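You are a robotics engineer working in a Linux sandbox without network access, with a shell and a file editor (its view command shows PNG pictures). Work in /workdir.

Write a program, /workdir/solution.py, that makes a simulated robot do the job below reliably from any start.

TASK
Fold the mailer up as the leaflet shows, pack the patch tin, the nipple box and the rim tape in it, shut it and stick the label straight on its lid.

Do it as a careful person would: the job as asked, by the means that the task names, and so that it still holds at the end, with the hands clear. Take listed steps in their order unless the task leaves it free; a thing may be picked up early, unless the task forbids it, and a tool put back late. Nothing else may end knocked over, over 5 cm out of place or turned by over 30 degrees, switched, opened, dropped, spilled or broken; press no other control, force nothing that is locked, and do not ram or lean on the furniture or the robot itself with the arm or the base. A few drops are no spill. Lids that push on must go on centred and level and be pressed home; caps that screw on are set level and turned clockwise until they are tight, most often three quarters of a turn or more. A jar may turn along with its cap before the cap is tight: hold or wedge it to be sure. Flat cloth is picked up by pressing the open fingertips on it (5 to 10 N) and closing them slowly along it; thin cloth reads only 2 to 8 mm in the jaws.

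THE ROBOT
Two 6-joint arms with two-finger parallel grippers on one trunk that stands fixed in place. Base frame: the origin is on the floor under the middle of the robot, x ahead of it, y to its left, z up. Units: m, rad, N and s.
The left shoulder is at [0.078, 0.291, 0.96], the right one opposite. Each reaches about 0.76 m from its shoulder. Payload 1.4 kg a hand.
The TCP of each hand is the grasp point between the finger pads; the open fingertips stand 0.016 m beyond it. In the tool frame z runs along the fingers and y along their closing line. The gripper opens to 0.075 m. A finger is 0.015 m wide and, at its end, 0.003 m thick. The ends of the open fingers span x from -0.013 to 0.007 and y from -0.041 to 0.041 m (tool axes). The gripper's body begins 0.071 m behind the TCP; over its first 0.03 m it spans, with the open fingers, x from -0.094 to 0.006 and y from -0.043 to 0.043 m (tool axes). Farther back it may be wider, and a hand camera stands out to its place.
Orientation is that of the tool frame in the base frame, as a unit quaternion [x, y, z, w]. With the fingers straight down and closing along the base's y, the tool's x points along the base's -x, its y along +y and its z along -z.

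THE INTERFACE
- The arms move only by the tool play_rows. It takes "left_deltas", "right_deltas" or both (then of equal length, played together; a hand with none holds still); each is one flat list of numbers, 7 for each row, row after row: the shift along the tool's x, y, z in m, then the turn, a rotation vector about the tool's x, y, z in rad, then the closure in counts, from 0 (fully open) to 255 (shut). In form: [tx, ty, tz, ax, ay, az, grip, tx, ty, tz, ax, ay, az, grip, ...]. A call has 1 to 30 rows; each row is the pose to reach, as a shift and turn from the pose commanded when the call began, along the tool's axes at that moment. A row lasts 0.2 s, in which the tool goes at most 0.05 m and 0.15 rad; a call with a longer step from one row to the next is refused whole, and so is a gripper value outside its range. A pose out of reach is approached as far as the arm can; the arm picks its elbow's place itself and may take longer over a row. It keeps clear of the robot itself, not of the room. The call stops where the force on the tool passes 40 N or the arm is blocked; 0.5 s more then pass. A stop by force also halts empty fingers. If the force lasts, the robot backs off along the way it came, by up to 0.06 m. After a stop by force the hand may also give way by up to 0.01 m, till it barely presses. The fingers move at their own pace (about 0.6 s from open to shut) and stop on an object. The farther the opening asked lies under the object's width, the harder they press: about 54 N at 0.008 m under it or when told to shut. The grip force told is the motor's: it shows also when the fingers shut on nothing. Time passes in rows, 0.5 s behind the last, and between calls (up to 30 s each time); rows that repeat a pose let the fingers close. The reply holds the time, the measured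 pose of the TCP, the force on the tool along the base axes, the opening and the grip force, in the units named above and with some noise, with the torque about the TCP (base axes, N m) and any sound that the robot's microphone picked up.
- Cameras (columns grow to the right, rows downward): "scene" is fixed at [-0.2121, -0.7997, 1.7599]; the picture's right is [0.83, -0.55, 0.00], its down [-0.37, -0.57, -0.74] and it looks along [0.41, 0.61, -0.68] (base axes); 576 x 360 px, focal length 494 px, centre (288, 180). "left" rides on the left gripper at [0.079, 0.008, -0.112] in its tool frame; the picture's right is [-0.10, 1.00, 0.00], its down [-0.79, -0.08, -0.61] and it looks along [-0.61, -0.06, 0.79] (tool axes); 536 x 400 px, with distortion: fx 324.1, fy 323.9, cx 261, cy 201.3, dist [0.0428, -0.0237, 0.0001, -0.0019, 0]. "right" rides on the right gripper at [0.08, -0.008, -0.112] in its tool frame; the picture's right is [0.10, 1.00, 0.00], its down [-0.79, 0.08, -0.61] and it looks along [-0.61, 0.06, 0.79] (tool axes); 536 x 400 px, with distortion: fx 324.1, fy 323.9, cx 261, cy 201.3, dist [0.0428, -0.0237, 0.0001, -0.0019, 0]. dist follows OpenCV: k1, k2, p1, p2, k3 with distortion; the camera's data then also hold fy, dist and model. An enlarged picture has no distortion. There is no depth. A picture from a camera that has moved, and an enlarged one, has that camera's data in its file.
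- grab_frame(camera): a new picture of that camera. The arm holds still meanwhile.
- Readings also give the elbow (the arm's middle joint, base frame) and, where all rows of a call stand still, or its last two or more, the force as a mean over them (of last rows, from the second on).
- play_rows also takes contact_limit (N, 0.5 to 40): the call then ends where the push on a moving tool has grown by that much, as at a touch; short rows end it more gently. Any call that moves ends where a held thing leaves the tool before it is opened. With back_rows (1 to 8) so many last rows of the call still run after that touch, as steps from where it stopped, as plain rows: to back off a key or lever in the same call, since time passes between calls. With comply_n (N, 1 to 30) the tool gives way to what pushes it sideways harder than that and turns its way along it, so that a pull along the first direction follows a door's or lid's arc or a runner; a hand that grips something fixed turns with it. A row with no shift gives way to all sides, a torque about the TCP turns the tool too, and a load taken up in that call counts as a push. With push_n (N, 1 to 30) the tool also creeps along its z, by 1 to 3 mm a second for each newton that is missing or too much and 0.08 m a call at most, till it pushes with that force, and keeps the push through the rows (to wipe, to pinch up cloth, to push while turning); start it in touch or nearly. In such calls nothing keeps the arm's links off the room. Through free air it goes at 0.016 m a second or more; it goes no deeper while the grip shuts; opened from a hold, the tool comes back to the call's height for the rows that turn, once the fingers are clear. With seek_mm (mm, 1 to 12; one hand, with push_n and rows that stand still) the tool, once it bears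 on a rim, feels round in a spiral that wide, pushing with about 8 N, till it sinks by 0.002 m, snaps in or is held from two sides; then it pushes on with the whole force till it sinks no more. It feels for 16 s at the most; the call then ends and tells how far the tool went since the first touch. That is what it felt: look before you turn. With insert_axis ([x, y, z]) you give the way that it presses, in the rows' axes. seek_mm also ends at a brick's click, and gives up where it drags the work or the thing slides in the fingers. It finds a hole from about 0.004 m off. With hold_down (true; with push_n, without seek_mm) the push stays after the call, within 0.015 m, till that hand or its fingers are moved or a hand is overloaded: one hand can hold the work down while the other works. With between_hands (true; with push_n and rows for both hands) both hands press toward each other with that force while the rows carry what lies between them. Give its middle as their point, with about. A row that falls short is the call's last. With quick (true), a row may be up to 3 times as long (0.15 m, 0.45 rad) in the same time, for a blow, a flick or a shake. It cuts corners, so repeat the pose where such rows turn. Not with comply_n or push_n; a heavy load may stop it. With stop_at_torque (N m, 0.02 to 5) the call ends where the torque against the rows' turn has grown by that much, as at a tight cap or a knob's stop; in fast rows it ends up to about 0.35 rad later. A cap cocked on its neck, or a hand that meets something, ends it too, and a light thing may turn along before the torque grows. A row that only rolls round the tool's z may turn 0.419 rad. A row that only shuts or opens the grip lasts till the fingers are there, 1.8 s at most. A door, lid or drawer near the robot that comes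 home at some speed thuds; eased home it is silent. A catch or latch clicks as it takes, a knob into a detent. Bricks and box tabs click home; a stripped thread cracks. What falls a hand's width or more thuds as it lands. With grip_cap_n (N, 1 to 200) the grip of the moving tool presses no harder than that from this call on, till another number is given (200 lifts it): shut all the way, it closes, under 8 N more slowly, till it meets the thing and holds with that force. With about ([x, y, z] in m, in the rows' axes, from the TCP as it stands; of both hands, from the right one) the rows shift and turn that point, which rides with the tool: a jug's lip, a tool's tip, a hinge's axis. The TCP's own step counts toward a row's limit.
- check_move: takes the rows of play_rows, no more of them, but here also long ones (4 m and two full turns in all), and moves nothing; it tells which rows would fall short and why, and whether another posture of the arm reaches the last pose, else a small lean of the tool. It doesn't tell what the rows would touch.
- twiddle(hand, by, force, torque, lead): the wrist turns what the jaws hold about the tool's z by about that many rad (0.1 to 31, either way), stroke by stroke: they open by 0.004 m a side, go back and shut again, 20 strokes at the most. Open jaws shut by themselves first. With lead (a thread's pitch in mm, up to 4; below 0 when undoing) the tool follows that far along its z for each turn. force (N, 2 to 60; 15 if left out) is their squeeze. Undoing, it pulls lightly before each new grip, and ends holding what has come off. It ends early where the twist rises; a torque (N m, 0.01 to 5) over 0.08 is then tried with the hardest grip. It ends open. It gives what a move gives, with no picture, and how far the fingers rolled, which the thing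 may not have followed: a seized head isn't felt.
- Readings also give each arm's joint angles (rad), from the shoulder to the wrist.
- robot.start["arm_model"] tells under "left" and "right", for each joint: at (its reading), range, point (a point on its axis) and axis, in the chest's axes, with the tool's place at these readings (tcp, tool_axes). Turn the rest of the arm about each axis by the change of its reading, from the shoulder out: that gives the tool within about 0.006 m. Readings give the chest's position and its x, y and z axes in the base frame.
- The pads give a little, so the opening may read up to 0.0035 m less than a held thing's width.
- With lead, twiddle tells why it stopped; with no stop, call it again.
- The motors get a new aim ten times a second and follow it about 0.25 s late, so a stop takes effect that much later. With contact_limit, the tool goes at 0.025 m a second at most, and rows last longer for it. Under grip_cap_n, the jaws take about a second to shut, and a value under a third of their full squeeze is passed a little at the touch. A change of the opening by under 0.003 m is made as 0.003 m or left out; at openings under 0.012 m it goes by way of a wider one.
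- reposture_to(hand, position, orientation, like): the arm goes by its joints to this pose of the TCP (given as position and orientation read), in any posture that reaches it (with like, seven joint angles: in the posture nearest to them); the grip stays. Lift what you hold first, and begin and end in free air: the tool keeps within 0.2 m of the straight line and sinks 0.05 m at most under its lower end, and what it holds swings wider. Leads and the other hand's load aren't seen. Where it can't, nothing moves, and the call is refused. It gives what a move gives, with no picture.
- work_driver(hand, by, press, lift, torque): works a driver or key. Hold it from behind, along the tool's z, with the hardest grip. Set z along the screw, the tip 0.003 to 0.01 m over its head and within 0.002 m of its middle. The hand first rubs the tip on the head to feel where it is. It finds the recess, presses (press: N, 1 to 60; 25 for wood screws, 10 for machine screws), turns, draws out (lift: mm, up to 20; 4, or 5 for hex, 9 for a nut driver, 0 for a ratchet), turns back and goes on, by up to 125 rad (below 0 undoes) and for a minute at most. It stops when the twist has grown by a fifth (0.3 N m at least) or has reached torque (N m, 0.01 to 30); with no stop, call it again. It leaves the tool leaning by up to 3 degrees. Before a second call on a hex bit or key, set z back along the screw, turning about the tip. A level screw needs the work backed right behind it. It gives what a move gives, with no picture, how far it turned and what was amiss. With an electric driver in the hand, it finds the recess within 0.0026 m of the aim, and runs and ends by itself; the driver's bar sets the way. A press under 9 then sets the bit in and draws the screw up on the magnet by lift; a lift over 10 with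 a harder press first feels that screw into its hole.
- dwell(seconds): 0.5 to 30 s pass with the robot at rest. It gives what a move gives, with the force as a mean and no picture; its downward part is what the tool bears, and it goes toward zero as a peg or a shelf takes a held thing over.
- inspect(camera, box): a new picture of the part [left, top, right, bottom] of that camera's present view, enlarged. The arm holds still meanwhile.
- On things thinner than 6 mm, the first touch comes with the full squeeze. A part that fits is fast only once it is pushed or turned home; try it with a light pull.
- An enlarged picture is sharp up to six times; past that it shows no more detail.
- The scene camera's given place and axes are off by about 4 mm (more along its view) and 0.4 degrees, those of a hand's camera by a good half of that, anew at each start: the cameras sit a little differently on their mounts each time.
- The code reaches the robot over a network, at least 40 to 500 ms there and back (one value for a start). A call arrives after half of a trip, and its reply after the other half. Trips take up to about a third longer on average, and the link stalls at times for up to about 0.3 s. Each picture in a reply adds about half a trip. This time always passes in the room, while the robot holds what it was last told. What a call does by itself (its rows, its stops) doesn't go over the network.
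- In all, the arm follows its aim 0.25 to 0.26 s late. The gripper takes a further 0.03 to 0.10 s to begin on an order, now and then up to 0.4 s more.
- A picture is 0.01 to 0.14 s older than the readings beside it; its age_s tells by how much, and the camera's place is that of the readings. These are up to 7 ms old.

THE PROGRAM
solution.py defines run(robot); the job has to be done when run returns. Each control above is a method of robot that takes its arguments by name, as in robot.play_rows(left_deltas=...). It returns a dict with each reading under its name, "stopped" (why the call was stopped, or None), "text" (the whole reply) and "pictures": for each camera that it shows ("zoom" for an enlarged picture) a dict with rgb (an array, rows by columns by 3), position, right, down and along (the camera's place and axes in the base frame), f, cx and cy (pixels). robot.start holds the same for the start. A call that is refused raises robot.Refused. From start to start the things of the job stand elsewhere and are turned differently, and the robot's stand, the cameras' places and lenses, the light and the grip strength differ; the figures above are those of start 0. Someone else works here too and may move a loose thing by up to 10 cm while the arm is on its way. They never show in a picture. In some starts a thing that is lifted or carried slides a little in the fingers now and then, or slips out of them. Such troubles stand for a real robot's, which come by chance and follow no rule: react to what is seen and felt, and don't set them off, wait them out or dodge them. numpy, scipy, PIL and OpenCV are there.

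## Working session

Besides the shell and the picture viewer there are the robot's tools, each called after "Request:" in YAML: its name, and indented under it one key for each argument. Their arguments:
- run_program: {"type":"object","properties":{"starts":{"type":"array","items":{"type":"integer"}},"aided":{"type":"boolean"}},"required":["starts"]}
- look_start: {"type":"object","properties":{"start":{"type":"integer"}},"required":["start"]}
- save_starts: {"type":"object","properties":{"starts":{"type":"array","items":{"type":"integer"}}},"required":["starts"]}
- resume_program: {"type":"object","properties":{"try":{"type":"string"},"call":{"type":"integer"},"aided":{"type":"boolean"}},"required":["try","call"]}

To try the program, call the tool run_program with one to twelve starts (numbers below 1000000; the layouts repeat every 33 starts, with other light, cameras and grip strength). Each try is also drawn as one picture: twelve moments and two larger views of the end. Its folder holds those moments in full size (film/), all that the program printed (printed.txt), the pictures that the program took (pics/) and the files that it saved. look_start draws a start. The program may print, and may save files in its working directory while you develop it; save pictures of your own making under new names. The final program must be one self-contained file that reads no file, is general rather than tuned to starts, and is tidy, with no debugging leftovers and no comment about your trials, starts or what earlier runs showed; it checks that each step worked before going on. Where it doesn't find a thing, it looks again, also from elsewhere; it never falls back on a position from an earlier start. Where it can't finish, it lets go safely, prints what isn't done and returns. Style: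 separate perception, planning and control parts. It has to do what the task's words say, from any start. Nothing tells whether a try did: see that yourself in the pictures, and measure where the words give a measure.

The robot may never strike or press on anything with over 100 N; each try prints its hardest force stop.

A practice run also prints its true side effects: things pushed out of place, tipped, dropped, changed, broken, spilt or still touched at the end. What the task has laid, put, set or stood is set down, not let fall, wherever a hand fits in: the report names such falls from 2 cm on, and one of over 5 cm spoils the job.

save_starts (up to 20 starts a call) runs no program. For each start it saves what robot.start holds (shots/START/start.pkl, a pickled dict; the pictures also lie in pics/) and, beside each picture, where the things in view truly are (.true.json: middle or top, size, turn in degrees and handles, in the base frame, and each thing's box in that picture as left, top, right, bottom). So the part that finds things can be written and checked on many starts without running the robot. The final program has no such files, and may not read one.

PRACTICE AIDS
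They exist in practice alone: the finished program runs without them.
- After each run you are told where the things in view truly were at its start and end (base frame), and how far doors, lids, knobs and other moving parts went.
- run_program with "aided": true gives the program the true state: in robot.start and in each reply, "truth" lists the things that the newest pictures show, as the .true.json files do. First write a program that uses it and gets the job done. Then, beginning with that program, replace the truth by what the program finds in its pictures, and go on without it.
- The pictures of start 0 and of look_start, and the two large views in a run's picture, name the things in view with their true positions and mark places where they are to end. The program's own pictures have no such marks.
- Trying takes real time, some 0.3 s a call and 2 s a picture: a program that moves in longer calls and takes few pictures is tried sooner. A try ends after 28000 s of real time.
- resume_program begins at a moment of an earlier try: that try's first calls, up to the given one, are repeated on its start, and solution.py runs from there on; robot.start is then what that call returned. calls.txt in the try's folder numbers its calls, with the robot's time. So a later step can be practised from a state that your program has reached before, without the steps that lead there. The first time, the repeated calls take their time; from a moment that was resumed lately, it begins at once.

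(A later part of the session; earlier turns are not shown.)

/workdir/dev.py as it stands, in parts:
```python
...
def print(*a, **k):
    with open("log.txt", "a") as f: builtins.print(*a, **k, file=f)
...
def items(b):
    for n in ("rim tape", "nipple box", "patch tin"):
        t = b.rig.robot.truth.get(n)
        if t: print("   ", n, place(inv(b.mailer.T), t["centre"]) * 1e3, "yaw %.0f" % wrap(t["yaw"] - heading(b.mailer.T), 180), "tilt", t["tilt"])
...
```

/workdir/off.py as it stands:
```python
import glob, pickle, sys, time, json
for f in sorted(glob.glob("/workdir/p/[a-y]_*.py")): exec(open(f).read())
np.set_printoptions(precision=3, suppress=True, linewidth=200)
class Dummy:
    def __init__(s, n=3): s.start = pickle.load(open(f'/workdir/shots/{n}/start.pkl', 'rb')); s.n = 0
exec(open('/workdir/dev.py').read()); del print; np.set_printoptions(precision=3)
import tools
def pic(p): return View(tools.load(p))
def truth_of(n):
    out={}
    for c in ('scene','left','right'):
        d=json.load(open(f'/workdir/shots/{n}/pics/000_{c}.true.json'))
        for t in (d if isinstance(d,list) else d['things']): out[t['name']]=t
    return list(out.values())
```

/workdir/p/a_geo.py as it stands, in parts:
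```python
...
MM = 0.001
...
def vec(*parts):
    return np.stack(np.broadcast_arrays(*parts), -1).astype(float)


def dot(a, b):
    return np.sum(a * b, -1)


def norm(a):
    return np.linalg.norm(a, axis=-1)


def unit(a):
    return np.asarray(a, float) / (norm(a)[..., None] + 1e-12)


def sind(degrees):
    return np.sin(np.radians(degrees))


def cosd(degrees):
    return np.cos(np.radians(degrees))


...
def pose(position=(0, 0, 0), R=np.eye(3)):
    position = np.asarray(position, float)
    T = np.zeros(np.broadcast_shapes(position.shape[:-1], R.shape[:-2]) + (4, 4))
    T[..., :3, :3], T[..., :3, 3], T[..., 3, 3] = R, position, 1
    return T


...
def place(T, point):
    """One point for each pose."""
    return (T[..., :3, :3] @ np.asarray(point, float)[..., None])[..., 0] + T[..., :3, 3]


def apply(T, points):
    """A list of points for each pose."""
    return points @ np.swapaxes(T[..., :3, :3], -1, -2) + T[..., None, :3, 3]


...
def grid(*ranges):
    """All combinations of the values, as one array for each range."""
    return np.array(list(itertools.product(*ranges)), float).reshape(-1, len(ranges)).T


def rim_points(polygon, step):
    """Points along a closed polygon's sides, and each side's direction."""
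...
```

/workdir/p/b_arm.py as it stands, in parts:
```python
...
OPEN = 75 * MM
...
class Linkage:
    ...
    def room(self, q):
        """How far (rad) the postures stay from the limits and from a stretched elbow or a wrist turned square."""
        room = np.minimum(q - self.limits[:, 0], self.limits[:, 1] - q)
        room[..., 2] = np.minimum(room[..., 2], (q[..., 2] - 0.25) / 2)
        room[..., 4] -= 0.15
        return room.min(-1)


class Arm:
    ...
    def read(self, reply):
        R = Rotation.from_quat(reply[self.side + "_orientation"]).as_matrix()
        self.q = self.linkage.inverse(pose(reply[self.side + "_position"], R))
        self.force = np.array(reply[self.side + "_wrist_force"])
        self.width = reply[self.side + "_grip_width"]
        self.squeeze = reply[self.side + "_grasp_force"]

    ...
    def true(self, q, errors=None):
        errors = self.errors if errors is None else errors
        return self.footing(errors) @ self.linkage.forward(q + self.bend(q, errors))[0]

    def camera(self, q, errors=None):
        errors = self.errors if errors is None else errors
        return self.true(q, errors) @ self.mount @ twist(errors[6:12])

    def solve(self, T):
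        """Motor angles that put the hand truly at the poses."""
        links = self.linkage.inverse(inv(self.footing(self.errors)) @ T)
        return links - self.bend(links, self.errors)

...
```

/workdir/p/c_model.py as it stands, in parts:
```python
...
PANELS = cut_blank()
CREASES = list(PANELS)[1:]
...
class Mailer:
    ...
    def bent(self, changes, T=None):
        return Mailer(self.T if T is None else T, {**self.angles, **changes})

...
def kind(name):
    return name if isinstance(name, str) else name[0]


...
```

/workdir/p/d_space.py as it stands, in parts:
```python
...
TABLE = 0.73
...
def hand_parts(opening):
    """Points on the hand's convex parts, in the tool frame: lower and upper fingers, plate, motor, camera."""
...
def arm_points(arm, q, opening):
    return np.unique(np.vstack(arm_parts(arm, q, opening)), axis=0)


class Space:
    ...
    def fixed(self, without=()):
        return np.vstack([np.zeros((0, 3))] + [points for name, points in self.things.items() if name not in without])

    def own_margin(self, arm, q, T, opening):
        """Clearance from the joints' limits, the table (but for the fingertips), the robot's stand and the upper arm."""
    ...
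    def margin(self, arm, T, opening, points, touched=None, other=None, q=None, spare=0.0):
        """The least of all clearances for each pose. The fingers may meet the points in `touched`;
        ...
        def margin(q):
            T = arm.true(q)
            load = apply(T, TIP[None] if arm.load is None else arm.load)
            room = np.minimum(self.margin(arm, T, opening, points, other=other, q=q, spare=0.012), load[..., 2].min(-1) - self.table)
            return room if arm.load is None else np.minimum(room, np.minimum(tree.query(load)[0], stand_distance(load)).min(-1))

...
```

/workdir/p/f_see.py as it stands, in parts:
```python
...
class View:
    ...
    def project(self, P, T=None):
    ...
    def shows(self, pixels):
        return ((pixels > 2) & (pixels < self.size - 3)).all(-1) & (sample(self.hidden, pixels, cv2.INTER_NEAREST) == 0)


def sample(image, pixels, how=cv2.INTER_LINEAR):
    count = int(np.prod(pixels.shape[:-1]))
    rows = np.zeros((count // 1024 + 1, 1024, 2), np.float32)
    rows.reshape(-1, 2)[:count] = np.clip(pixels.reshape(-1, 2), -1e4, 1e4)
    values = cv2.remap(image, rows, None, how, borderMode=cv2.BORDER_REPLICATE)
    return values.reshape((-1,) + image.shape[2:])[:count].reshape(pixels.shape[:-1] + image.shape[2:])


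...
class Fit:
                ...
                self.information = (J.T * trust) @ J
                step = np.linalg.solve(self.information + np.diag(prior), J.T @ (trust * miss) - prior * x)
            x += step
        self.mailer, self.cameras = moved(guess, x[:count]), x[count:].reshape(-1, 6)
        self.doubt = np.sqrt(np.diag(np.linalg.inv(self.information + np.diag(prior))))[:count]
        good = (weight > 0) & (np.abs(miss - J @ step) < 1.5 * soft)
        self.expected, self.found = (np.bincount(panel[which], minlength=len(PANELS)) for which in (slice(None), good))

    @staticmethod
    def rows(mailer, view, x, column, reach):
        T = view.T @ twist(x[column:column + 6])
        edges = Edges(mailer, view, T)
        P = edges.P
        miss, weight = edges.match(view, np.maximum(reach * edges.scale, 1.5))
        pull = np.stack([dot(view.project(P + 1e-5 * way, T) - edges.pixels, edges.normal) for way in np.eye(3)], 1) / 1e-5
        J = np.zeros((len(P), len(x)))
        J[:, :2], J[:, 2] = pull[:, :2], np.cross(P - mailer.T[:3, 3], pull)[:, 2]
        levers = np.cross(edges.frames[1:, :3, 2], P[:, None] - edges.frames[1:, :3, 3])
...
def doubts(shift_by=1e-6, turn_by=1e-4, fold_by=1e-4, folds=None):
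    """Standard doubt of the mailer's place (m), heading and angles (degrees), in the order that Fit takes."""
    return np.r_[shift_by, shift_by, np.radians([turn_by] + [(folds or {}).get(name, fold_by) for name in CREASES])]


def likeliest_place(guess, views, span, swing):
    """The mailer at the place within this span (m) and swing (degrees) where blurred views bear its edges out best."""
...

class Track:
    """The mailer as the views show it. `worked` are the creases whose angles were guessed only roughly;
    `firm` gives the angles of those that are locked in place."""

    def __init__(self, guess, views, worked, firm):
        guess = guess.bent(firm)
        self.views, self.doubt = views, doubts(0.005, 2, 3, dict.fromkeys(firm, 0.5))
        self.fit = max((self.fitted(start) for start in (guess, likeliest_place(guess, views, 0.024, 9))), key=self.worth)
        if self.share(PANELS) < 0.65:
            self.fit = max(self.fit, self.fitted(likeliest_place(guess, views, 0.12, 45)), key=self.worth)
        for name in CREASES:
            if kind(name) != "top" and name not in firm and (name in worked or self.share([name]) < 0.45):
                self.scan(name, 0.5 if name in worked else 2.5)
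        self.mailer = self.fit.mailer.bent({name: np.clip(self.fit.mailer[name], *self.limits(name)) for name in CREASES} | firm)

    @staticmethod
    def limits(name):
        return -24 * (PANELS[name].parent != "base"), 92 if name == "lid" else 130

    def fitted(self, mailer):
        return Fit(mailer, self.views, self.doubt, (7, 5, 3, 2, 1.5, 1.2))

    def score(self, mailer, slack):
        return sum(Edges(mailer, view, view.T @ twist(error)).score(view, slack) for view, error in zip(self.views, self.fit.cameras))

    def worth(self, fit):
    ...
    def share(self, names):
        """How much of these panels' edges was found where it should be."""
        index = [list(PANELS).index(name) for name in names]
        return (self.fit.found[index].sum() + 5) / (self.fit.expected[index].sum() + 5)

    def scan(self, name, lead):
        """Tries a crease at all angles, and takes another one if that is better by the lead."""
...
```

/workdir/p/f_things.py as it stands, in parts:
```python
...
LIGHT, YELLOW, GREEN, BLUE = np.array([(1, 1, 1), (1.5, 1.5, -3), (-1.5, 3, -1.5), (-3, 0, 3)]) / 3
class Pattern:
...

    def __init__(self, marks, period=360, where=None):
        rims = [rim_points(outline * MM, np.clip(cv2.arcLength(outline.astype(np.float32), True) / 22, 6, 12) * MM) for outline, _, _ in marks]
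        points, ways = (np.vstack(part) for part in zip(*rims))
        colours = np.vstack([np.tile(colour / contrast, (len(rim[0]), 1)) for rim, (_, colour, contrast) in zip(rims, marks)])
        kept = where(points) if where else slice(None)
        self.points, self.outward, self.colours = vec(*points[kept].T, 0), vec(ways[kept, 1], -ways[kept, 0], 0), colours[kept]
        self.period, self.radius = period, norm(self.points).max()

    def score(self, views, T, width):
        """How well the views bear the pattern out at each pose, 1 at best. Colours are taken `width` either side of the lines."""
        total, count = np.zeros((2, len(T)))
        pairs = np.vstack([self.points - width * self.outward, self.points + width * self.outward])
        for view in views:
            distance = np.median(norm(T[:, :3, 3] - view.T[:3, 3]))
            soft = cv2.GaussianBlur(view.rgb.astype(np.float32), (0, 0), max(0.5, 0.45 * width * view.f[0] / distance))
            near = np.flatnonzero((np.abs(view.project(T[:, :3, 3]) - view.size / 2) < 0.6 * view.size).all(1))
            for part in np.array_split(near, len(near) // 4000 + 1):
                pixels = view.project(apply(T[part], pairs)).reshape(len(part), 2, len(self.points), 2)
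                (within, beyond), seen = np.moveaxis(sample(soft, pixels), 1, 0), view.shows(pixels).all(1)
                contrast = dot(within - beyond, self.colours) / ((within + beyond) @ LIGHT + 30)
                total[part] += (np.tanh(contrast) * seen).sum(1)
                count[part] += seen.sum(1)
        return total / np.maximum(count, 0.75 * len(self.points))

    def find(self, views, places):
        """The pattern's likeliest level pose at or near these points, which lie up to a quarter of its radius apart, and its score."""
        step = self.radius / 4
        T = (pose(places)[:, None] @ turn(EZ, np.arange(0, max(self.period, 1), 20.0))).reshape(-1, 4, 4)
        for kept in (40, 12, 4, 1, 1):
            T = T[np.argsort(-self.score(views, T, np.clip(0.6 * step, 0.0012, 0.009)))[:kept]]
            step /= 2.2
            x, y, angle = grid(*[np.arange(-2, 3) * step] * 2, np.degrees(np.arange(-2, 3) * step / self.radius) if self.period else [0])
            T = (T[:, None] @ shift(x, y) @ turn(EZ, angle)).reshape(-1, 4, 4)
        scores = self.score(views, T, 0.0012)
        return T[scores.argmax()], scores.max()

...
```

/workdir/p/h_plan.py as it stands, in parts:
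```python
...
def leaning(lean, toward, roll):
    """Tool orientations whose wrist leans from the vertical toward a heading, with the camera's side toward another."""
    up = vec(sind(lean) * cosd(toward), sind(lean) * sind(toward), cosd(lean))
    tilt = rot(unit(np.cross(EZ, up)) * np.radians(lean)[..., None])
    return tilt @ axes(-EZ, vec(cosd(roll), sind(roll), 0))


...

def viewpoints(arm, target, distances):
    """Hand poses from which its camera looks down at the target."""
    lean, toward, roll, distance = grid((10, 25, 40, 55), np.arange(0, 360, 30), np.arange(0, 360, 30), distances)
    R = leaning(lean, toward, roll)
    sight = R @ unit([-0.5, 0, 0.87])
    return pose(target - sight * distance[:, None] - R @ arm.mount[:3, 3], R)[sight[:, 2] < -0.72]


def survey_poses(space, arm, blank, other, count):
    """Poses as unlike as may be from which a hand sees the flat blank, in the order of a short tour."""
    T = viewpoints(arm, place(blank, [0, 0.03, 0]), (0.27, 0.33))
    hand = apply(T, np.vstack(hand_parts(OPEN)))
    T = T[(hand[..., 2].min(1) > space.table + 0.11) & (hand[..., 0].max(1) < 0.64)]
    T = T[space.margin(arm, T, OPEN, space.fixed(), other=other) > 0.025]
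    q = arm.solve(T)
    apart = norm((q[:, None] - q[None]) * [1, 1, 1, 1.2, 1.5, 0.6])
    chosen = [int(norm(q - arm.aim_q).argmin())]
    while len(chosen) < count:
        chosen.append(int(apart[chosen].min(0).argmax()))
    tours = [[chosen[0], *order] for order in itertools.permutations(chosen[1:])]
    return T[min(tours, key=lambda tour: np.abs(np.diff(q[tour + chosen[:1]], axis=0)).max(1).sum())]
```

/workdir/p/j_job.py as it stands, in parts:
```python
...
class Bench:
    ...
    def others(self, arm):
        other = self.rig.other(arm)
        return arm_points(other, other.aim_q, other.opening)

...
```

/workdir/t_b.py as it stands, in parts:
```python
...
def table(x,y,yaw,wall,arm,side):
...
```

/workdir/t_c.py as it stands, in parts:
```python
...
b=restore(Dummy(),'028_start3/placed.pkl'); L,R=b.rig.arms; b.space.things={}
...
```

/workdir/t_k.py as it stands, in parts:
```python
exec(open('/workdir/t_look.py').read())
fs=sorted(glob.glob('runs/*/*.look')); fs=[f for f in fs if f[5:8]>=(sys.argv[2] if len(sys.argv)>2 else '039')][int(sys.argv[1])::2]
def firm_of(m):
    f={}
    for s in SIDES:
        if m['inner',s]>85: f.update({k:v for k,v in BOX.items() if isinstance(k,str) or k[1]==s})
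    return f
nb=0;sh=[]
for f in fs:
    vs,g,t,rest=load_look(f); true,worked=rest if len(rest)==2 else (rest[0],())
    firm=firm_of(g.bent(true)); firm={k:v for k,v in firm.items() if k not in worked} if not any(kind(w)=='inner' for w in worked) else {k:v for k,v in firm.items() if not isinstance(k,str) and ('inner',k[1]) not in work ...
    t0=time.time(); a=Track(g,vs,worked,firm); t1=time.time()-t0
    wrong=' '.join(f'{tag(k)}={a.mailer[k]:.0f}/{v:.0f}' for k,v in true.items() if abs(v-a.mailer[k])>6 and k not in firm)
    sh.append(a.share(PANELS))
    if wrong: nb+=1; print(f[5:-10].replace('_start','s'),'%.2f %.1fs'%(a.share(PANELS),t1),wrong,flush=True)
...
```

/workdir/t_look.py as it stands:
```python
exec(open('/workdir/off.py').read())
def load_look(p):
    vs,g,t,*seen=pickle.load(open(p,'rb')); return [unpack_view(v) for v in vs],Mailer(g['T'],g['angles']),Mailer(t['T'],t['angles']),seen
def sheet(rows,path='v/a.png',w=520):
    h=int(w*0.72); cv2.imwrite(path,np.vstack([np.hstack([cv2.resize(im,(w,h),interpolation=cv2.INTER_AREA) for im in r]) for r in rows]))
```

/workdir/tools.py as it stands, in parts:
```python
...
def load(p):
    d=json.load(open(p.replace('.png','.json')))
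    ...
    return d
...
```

```bash
cd /workdir && python3 - <<'EOF'
import re
def sub(path, a, b, n=1):
    s=open(path).read(); assert a in s, (path, a[:50]); open(path,'w').write(s.replace(a,b) if n==0 else s.replace(a,b,n))

# ---- Track: pose first, shape on demand
s=open('p/f_see.py').read()
i=s.index('class Track:'); j=s.index('    @staticmethod\n    def limits')
s=s[:i]+'''class Track:
    """Finds the mailer's place in the views. `firm` gives the angles of the creases that are locked in place."""

    def __init__(self, guess, views, firm):
        guess = guess.bent(firm)
        self.views, self.firm, self.doubt = views, firm, doubts(0.005, 2, 3, dict.fromkeys(firm, 0.5))
        self.fit = max((self.fitted(start) for start in (guess, likeliest_place(guess, views, 0.024, 9))), key=self.worth)
        if self.share(PANELS) < 0.5:
            self.fit = max(self.fit, self.fitted(likeliest_place(guess, views, 0.12, 45)), key=self.worth)

    def shape(self, worked):
        """The mailer with all its angles; `worked` are the creases whose angles were guessed only roughly."""
        for name in CREASES:
            if kind(name) != "top" and name not in self.firm and (name in worked or self.share([name]) < 0.45):
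                self.scan(name, 0.5 if name in worked else 2.5)
        return self.fit.mailer.bent({name: np.clip(self.fit.mailer[name], *self.limits(name)) for name in CREASES} | self.firm)

'''+s[j:]
open('p/f_see.py','w').write(s)
sub('t_k.py','a=Track(g,vs,worked,firm);','a=Track(g,vs,firm); a.mailer=a.shape(worked);')

# ---- Pattern: score per mark
s=open('p/f_things.py').read()
i=s.index('    def __init__(self, marks'); j=s.index('    def find(self')
s=s[:i]+'''    def __init__(self, marks, period=360, where=None):
        rims = [rim_points(outline * MM, np.clip(cv2.arcLength(outline.astype(np.float32), True) / 22, 6, 12) * MM) for outline, _, _ in marks]
        points, ways = (np.vstack(part) for part in zip(*rims))
        kept = where(points) if where else slice(None)
        self.marks = np.repeat(np.eye(len(marks)), [len(rim[0]) for rim in rims], 0)[kept]
        self.colours = self.marks @ [colour / contrast for _, colour, contrast in marks]
        self.points, self.outward = vec(*points[kept].T, 0), vec(ways[kept, 1], -ways[kept, 0], 0)
        self.period, self.radius = period, norm(self.points).max()

    def score(self, views, T, width=0.0012):
        """How well the views bear the pattern out at each pose, 1 at best. Colours are taken `width` either side of the lines."""
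        total, count = np.zeros((2, len(T), self.marks.shape[1]))
        pairs = np.vstack([self.points - width * self.outward, self.points + width * self.outward])
        for view in views:
            distance = np.median(norm(T[:, :3, 3] - view.T[:3, 3]))
            soft = cv2.GaussianBlur(view.rgb.astype(np.float32), (0, 0), max(0.5, 0.45 * width * view.f[0] / distance))
            near = np.flatnonzero((np.abs(view.project(T[:, :3, 3]) - view.size / 2) < 0.6 * view.size).all(1))
            for part in np.array_split(near, len(near) // 4000 + 1):
                pixels = view.project(apply(T[part], pairs)).reshape(len(part), 2, len(self.points), 2)
                (within, beyond), seen = np.moveaxis(sample(soft, pixels), 1, 0), view.shows(pixels).all(1)
                contrast = dot(within - beyond, self.colours) / ((within + beyond) @ LIGHT + 30)
                total[part] += (np.tanh(contrast) * seen) @ self.marks
                count[part] += seen @ self.marks
        scores = total / np.maximum(count, 0.75 * self.marks.sum(0))
        return (scores.mean(1) + scores.min(1)) / 2

'''+s[j:]
s=s.replace('self.score(views, T, 0.0012)','self.score(views, T)')
open('p/f_things.py','w').write(s)

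sub('p/h_plan.py','''def viewpoints(arm, target, distances):
    """Hand poses from which its camera looks down at the target."""
    lean, toward, roll, distance = grid((10, 25, 40, 55), np.arange(0, 360, 30), np.arange(0, 360, 30), distances)
    R = leaning(lean, toward, roll)
    sight = R @ unit([-0.5, 0, 0.87])
    return pose(target - sight * distance[:, None] - R @ arm.mount[:3, 3], R)[sight[:, 2] < -0.72]
''','''def viewpoints(arm, target, distances, aside=30):
    """Hand poses from which its camera looks down at the target, and sees it so many degrees aside of the tool's z."""
    lean, toward, roll, distance = grid((10, 25, 40, 55), np.arange(0, 360, 30), np.arange(0, 360, 30), distances)
    R = leaning(lean, toward, roll)
    sight = R @ vec(-sind(aside), 0, cosd(aside))
    return pose(target - sight * distance[:, None] - R @ arm.mount[:3, 3], R)[sight[:, 2] < -0.72]


def overlook_pose(space, arm, target, points, other):
    """A pose from which a hand sees the target, as nearly from right above as may be."""
    T = viewpoints(arm, target, (0.23, 0.28, 0.33), 23)
    sight = target - place(T, arm.mount[:3, 3])
    tight = (0.03 - space.margin(arm, T, OPEN, points, other=other, spare=0.015)).clip(0)
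    return T[np.argmin(100 * tight + norm(unit(sight)[:, :2]) + norm(sight) + 0.08 * np.abs(arm.solve(T) - arm.aim_q).max(1))]


def scout_poses(arm):
    """High poses, near the robot, from which a hand sees its side of the table."""
    x, y, z = np.array([(0.3, 0.12, 1.04), (0.24, 0.24, 1.1), (0.22, 0.38, 1.06)]).T
    back = np.degrees(np.arctan2(arm.sign * (y - 0.42), x - 0.48))
    return pose(vec(x, arm.sign * y, z), leaning(np.array([8, 8, 14]), back, back))
''')
EOF
cat > t_l.py <<'EOF'
exec(open('/workdir/t_c.py').read())
for a in (L,R):
    T=scout_poses(a); q=a.solve(T); print(a.side,a.linkage.room(q),b.space.own_margin(a,q,T,OPEN)); print(np.degrees(q).round())
    C=a.camera(q); print(C[:,:3,3], C[:,:3,3]+C[:,:3,2]*((0.73-C[:,2,3])/C[:,2,2])[:,None])
    print([np.abs(arm_points(a,x,OPEN)[:,1]).max().round(3) for x in q])
EOF
python3 t_l.py; python3 - <<'EOF'
import json
for n in (0,4):
    out={}
    for c in ('scene','left','right'):
        d=json.load(open(f'/workdir/shots/{n}/pics/000_{c}.true.json'))
        for t in (d if isinstance(d,list) else d['things']): out[t['name']]=t
    for k,t in out.items():
        if not k.startswith('mailer'): print(n,k,t.get('centre'),t.get('size'),t.get('yaw'))
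EOF
```

```text
left [-0.035 -0.204  0.067] [-0.004 -0.024  0.008]
[[-31.   8.  68. 104.  -4. -93.]
 [-11.  -9.  70. 113.  -2. -51.]
 [ 28. -19.  87.  98.   7.  15.]]
[[0.244 0.047 1.136]
 [0.16  0.194 1.197]
 [0.118 0.375 1.146]] [[0.484 0.383 0.73 ]
 [0.561 0.446 0.73 ]
 [0.638 0.416 0.73 ]]
[np.float64(0.33), np.float64(0.351), np.float64(0.456)]
right [-0.016 -0.19   0.078] [-0.002 -0.023  0.009]
[[ 33.   7.  68. 103.   8.  93.]
 [ 13.  -9.  69. 113.   6.  51.]
 [-28. -19.  87.  97.  -4. -17.]]
[[ 0.245 -0.047  1.137]
 [ 0.161 -0.193  1.197]
 [ 0.119 -0.374  1.147]] [[ 0.488 -0.384  0.73 ]
 [ 0.565 -0.446  0.73 ]
 [ 0.642 -0.413  0.73 ]]
[np.float64(0.329), np.float64(0.353), np.float64(0.455)]
0 patch tin [0.483, -0.129, 0.742] [0.07, 0.042, 0.016] -5.0
0 nipple box [0.474, -0.2, 0.742] [0.058, 0.04, 0.017] -14.0
0 rim tape [0.458, -0.272, 0.742] [0.052, 0.052, 0.016] -9.0
0 label [0.353, 0.492, 0.805] [0.1, 0.092, 0.0] -124.0
4 patch tin [0.413, -0.346, 0.742] [0.07, 0.042, 0.016] -125.0
4 nipple box [0.356, -0.303, 0.742] [0.058, 0.04, 0.017] -134.0
4 rim tape [0.3, -0.253, 0.742] [0.052, 0.052, 0.016] -129.0
4 label [0.264, 0.411, 0.805] [0.1, 0.092, 0.0] -86.0
4 spares tray [0.355, -0.3, 0.736] [0.12, 0.24, 0.012] -129.0
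```

View /workdir/shots/4/pics/000_scene.png

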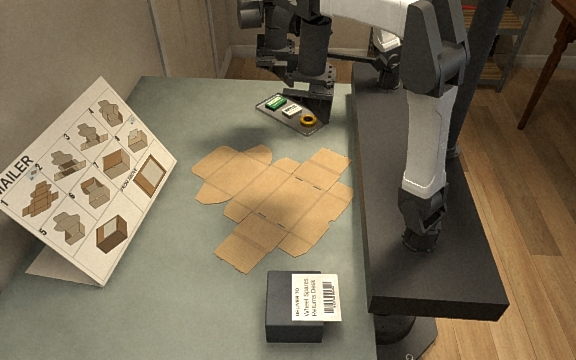

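```bash
cd /workdir && python3 - <<'EOF'
def sub(path, a, b, n=1):
    s=open(path).read(); assert a in s, (path, a[:50]); open(path,'w').write(s.replace(a,b) if n==0 else s.replace(a,b,n))
s=open('p/h_plan.py').read()
i=s.index('def scout_poses'); j=s.index('def survey_poses')
s=s[:i]+'''def scout_poses(space, arm, target, points, other):
    """Three high poses, as far apart as may be, from which a hand sees the table round the target."""
    T = viewpoints(arm, target, (0.34, 0.39, 0.44))
    hand = apply(T, np.vstack(hand_parts(OPEN)))
    T = T[(hand[..., 2].min(1) > TABLE + 0.18) & (hand[..., 0].max(1) < 0.55) & (np.abs(hand[..., 1]).max(1) < 0.46)]
    T = T[space.margin(arm, T, OPEN, points, other=other, spare=0.015) > 0.03]
    eyes = place(T, arm.mount[:3, 3])
    chosen = [int(norm((eyes - target)[:, :2]).argmin())]
    while len(chosen) < 3:
        chosen.append(int(norm(eyes[chosen][:, None] - eyes).min(0).argmax()))
    return T[chosen]


'''+s[j:]
open('p/h_plan.py','w').write(s)
EOF
cat > t_l.py <<'EOF'
exec(open('/workdir/t_c.py').read())
for a in (L,R):
    T=scout_poses(b.space,a,vec(0.43,0.37*a.sign,TABLE),b.space.fixed(),b.others(a)); q=a.solve(T); print(a.side,a.linkage.room(q),b.space.own_margin(a,q,T,OPEN)); print(np.degrees(q).round())
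    C=a.camera(q); print(C[:,:3,3], C[:,:3,3]+C[:,:3,2]*((0.73-C[:,2,3])/C[:,2,2])[:,None])
    print([np.abs(arm_points(a,x,OPEN)[:,1]).max().round(3) for x in q])
    for t in ((0.62,0.46),(0.26,0.2),(0.5,0.5),(0.36,0.03)):
        t=vec(t[0],t[1]*a.sign,0.75); T=overlook_pose(b.space,a,t,b.space.fixed(),b.others(a)); C=a.camera(a.solve(T)); s=t-C[:3,3]; print(t,T[:3,3],'dist %.2f tilt %.0f'%(norm(s),np.degrees(np.arccos(-unit(s)[2]))))
EOF
python3 t_l.py; python3 - <<'EOF'
import json
for n in range(33):
    out={}
    for c in ('scene','left','right'):
        d=json.load(open(f'/workdir/shots/{n}/pics/000_{c}.true.json'))
        for t in (d if isinstance(d,list) else d['things']): out[t['name']]=t
    print(n,[k for k in out if not k.startswith('mailer') and k not in ('patch tin','nipple box','rim tape','label','spares tray')],end='; ')
EOF
```

```text
left [0.433 0.294 0.382] [0.052 0.035 0.029]
[[ -4.  24.  81.  77. -21.  82.]
 [-14.   6.  85.  85.  -6. -77.]
 [ 19. -15. 106.  80.   6.  16.]]
[[0.433 0.399 1.064]
 [0.287 0.13  1.064]
 [0.151 0.373 1.064]] [[0.413 0.326 0.73 ]
 [0.493 0.429 0.73 ]
 [0.512 0.345 0.73 ]]
[np.float64(0.42), np.float64(0.335), np.float64(0.429)]
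[0.62 0.46 0.75] [0.591 0.433 0.842] dist 0.23 tilt 11
[0.26 0.2  0.75] [0.293 0.192 0.844] dist 0.23 tilt 2
[0.5  0.5  0.75] [0.492 0.467 0.844] dist 0.23 tilt 2
[0.36 0.03 0.75] [0.392 0.04  0.844] dist 0.23 tilt 2
right [0.462 0.314 0.393] [0.055 0.038 0.03 ]
[[  5.  22.  83.  75.  25. -82.]
 [ 15.   5.  86.  84.  10.  77.]
 [-18. -16. 106.  79.  -3. -16.]]
[[ 0.432 -0.399  1.064]
 [ 0.289 -0.129  1.064]
 [ 0.151 -0.372  1.064]] [[ 0.411 -0.324  0.73 ]
 [ 0.496 -0.43   0.73 ]
 [ 0.515 -0.342  0.73 ]]
[np.float64(0.421), np.float64(0.335), np.float64(0.425)]
[ 0.62 -0.46  0.75] [ 0.591 -0.433  0.842] dist 0.23 tilt 12
[ 0.26 -0.2   0.75] [ 0.293 -0.192  0.844] dist 0.23 tilt 2
[ 0.5  -0.5   0.75] [ 0.492 -0.467  0.844] dist 0.23 tilt 2
[ 0.36 -0.03  0.75] [ 0.392 -0.04   0.844] dist 0.23 tilt 2
0 []; 1 []; 2 ['rim plug', 'blue nipple driver', 'plug rack']; 3 []; 4 []; 5 ['blue nipple driver', 'label feeder', 'driver holder', 'plug rack', 'front wheel']; 6 ['blue nipple driver', 'rim plug', 'driver holder', 'label feeder', 'plug rack', 'front wheel']; 7 []; 8 []; 9 ['blue nipple driver', 'label feeder', 'driver holder', 'plug rack', 'front wheel']; 10 ['label feeder', 'blue nipple driver', 'driver holder', 'plug rack']; 11 []; 12 []; 13 []; 14 []; 15 ['blue nipple driver', 'label feeder', 'driver holder', 'plug rack']; 16 []; 17 ['blue nipple driver', 'driver holder', 'label feeder', 'plug rack', 'front wheel']; 18 []; 19 []; 20 ['rim plug', 'blue nipple driver', 'plug rack']; 21 []; 22 ['label feeder']; 23 ['blue nipple driver', 'rim plug', 'plug rack']; 24 []; 25 []; 26 []; 27 ['blue nipple driver', 'label feeder', 'driver holder', 'plug rack']; 28 []; 29 ['label feeder', 'blue nipple driver', 'rim plug', 'plug rack', 'driver holder']; 30 []; 31 []; 32 ['blue nipple driver',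 'rim plug', 'plug rack']; 
```

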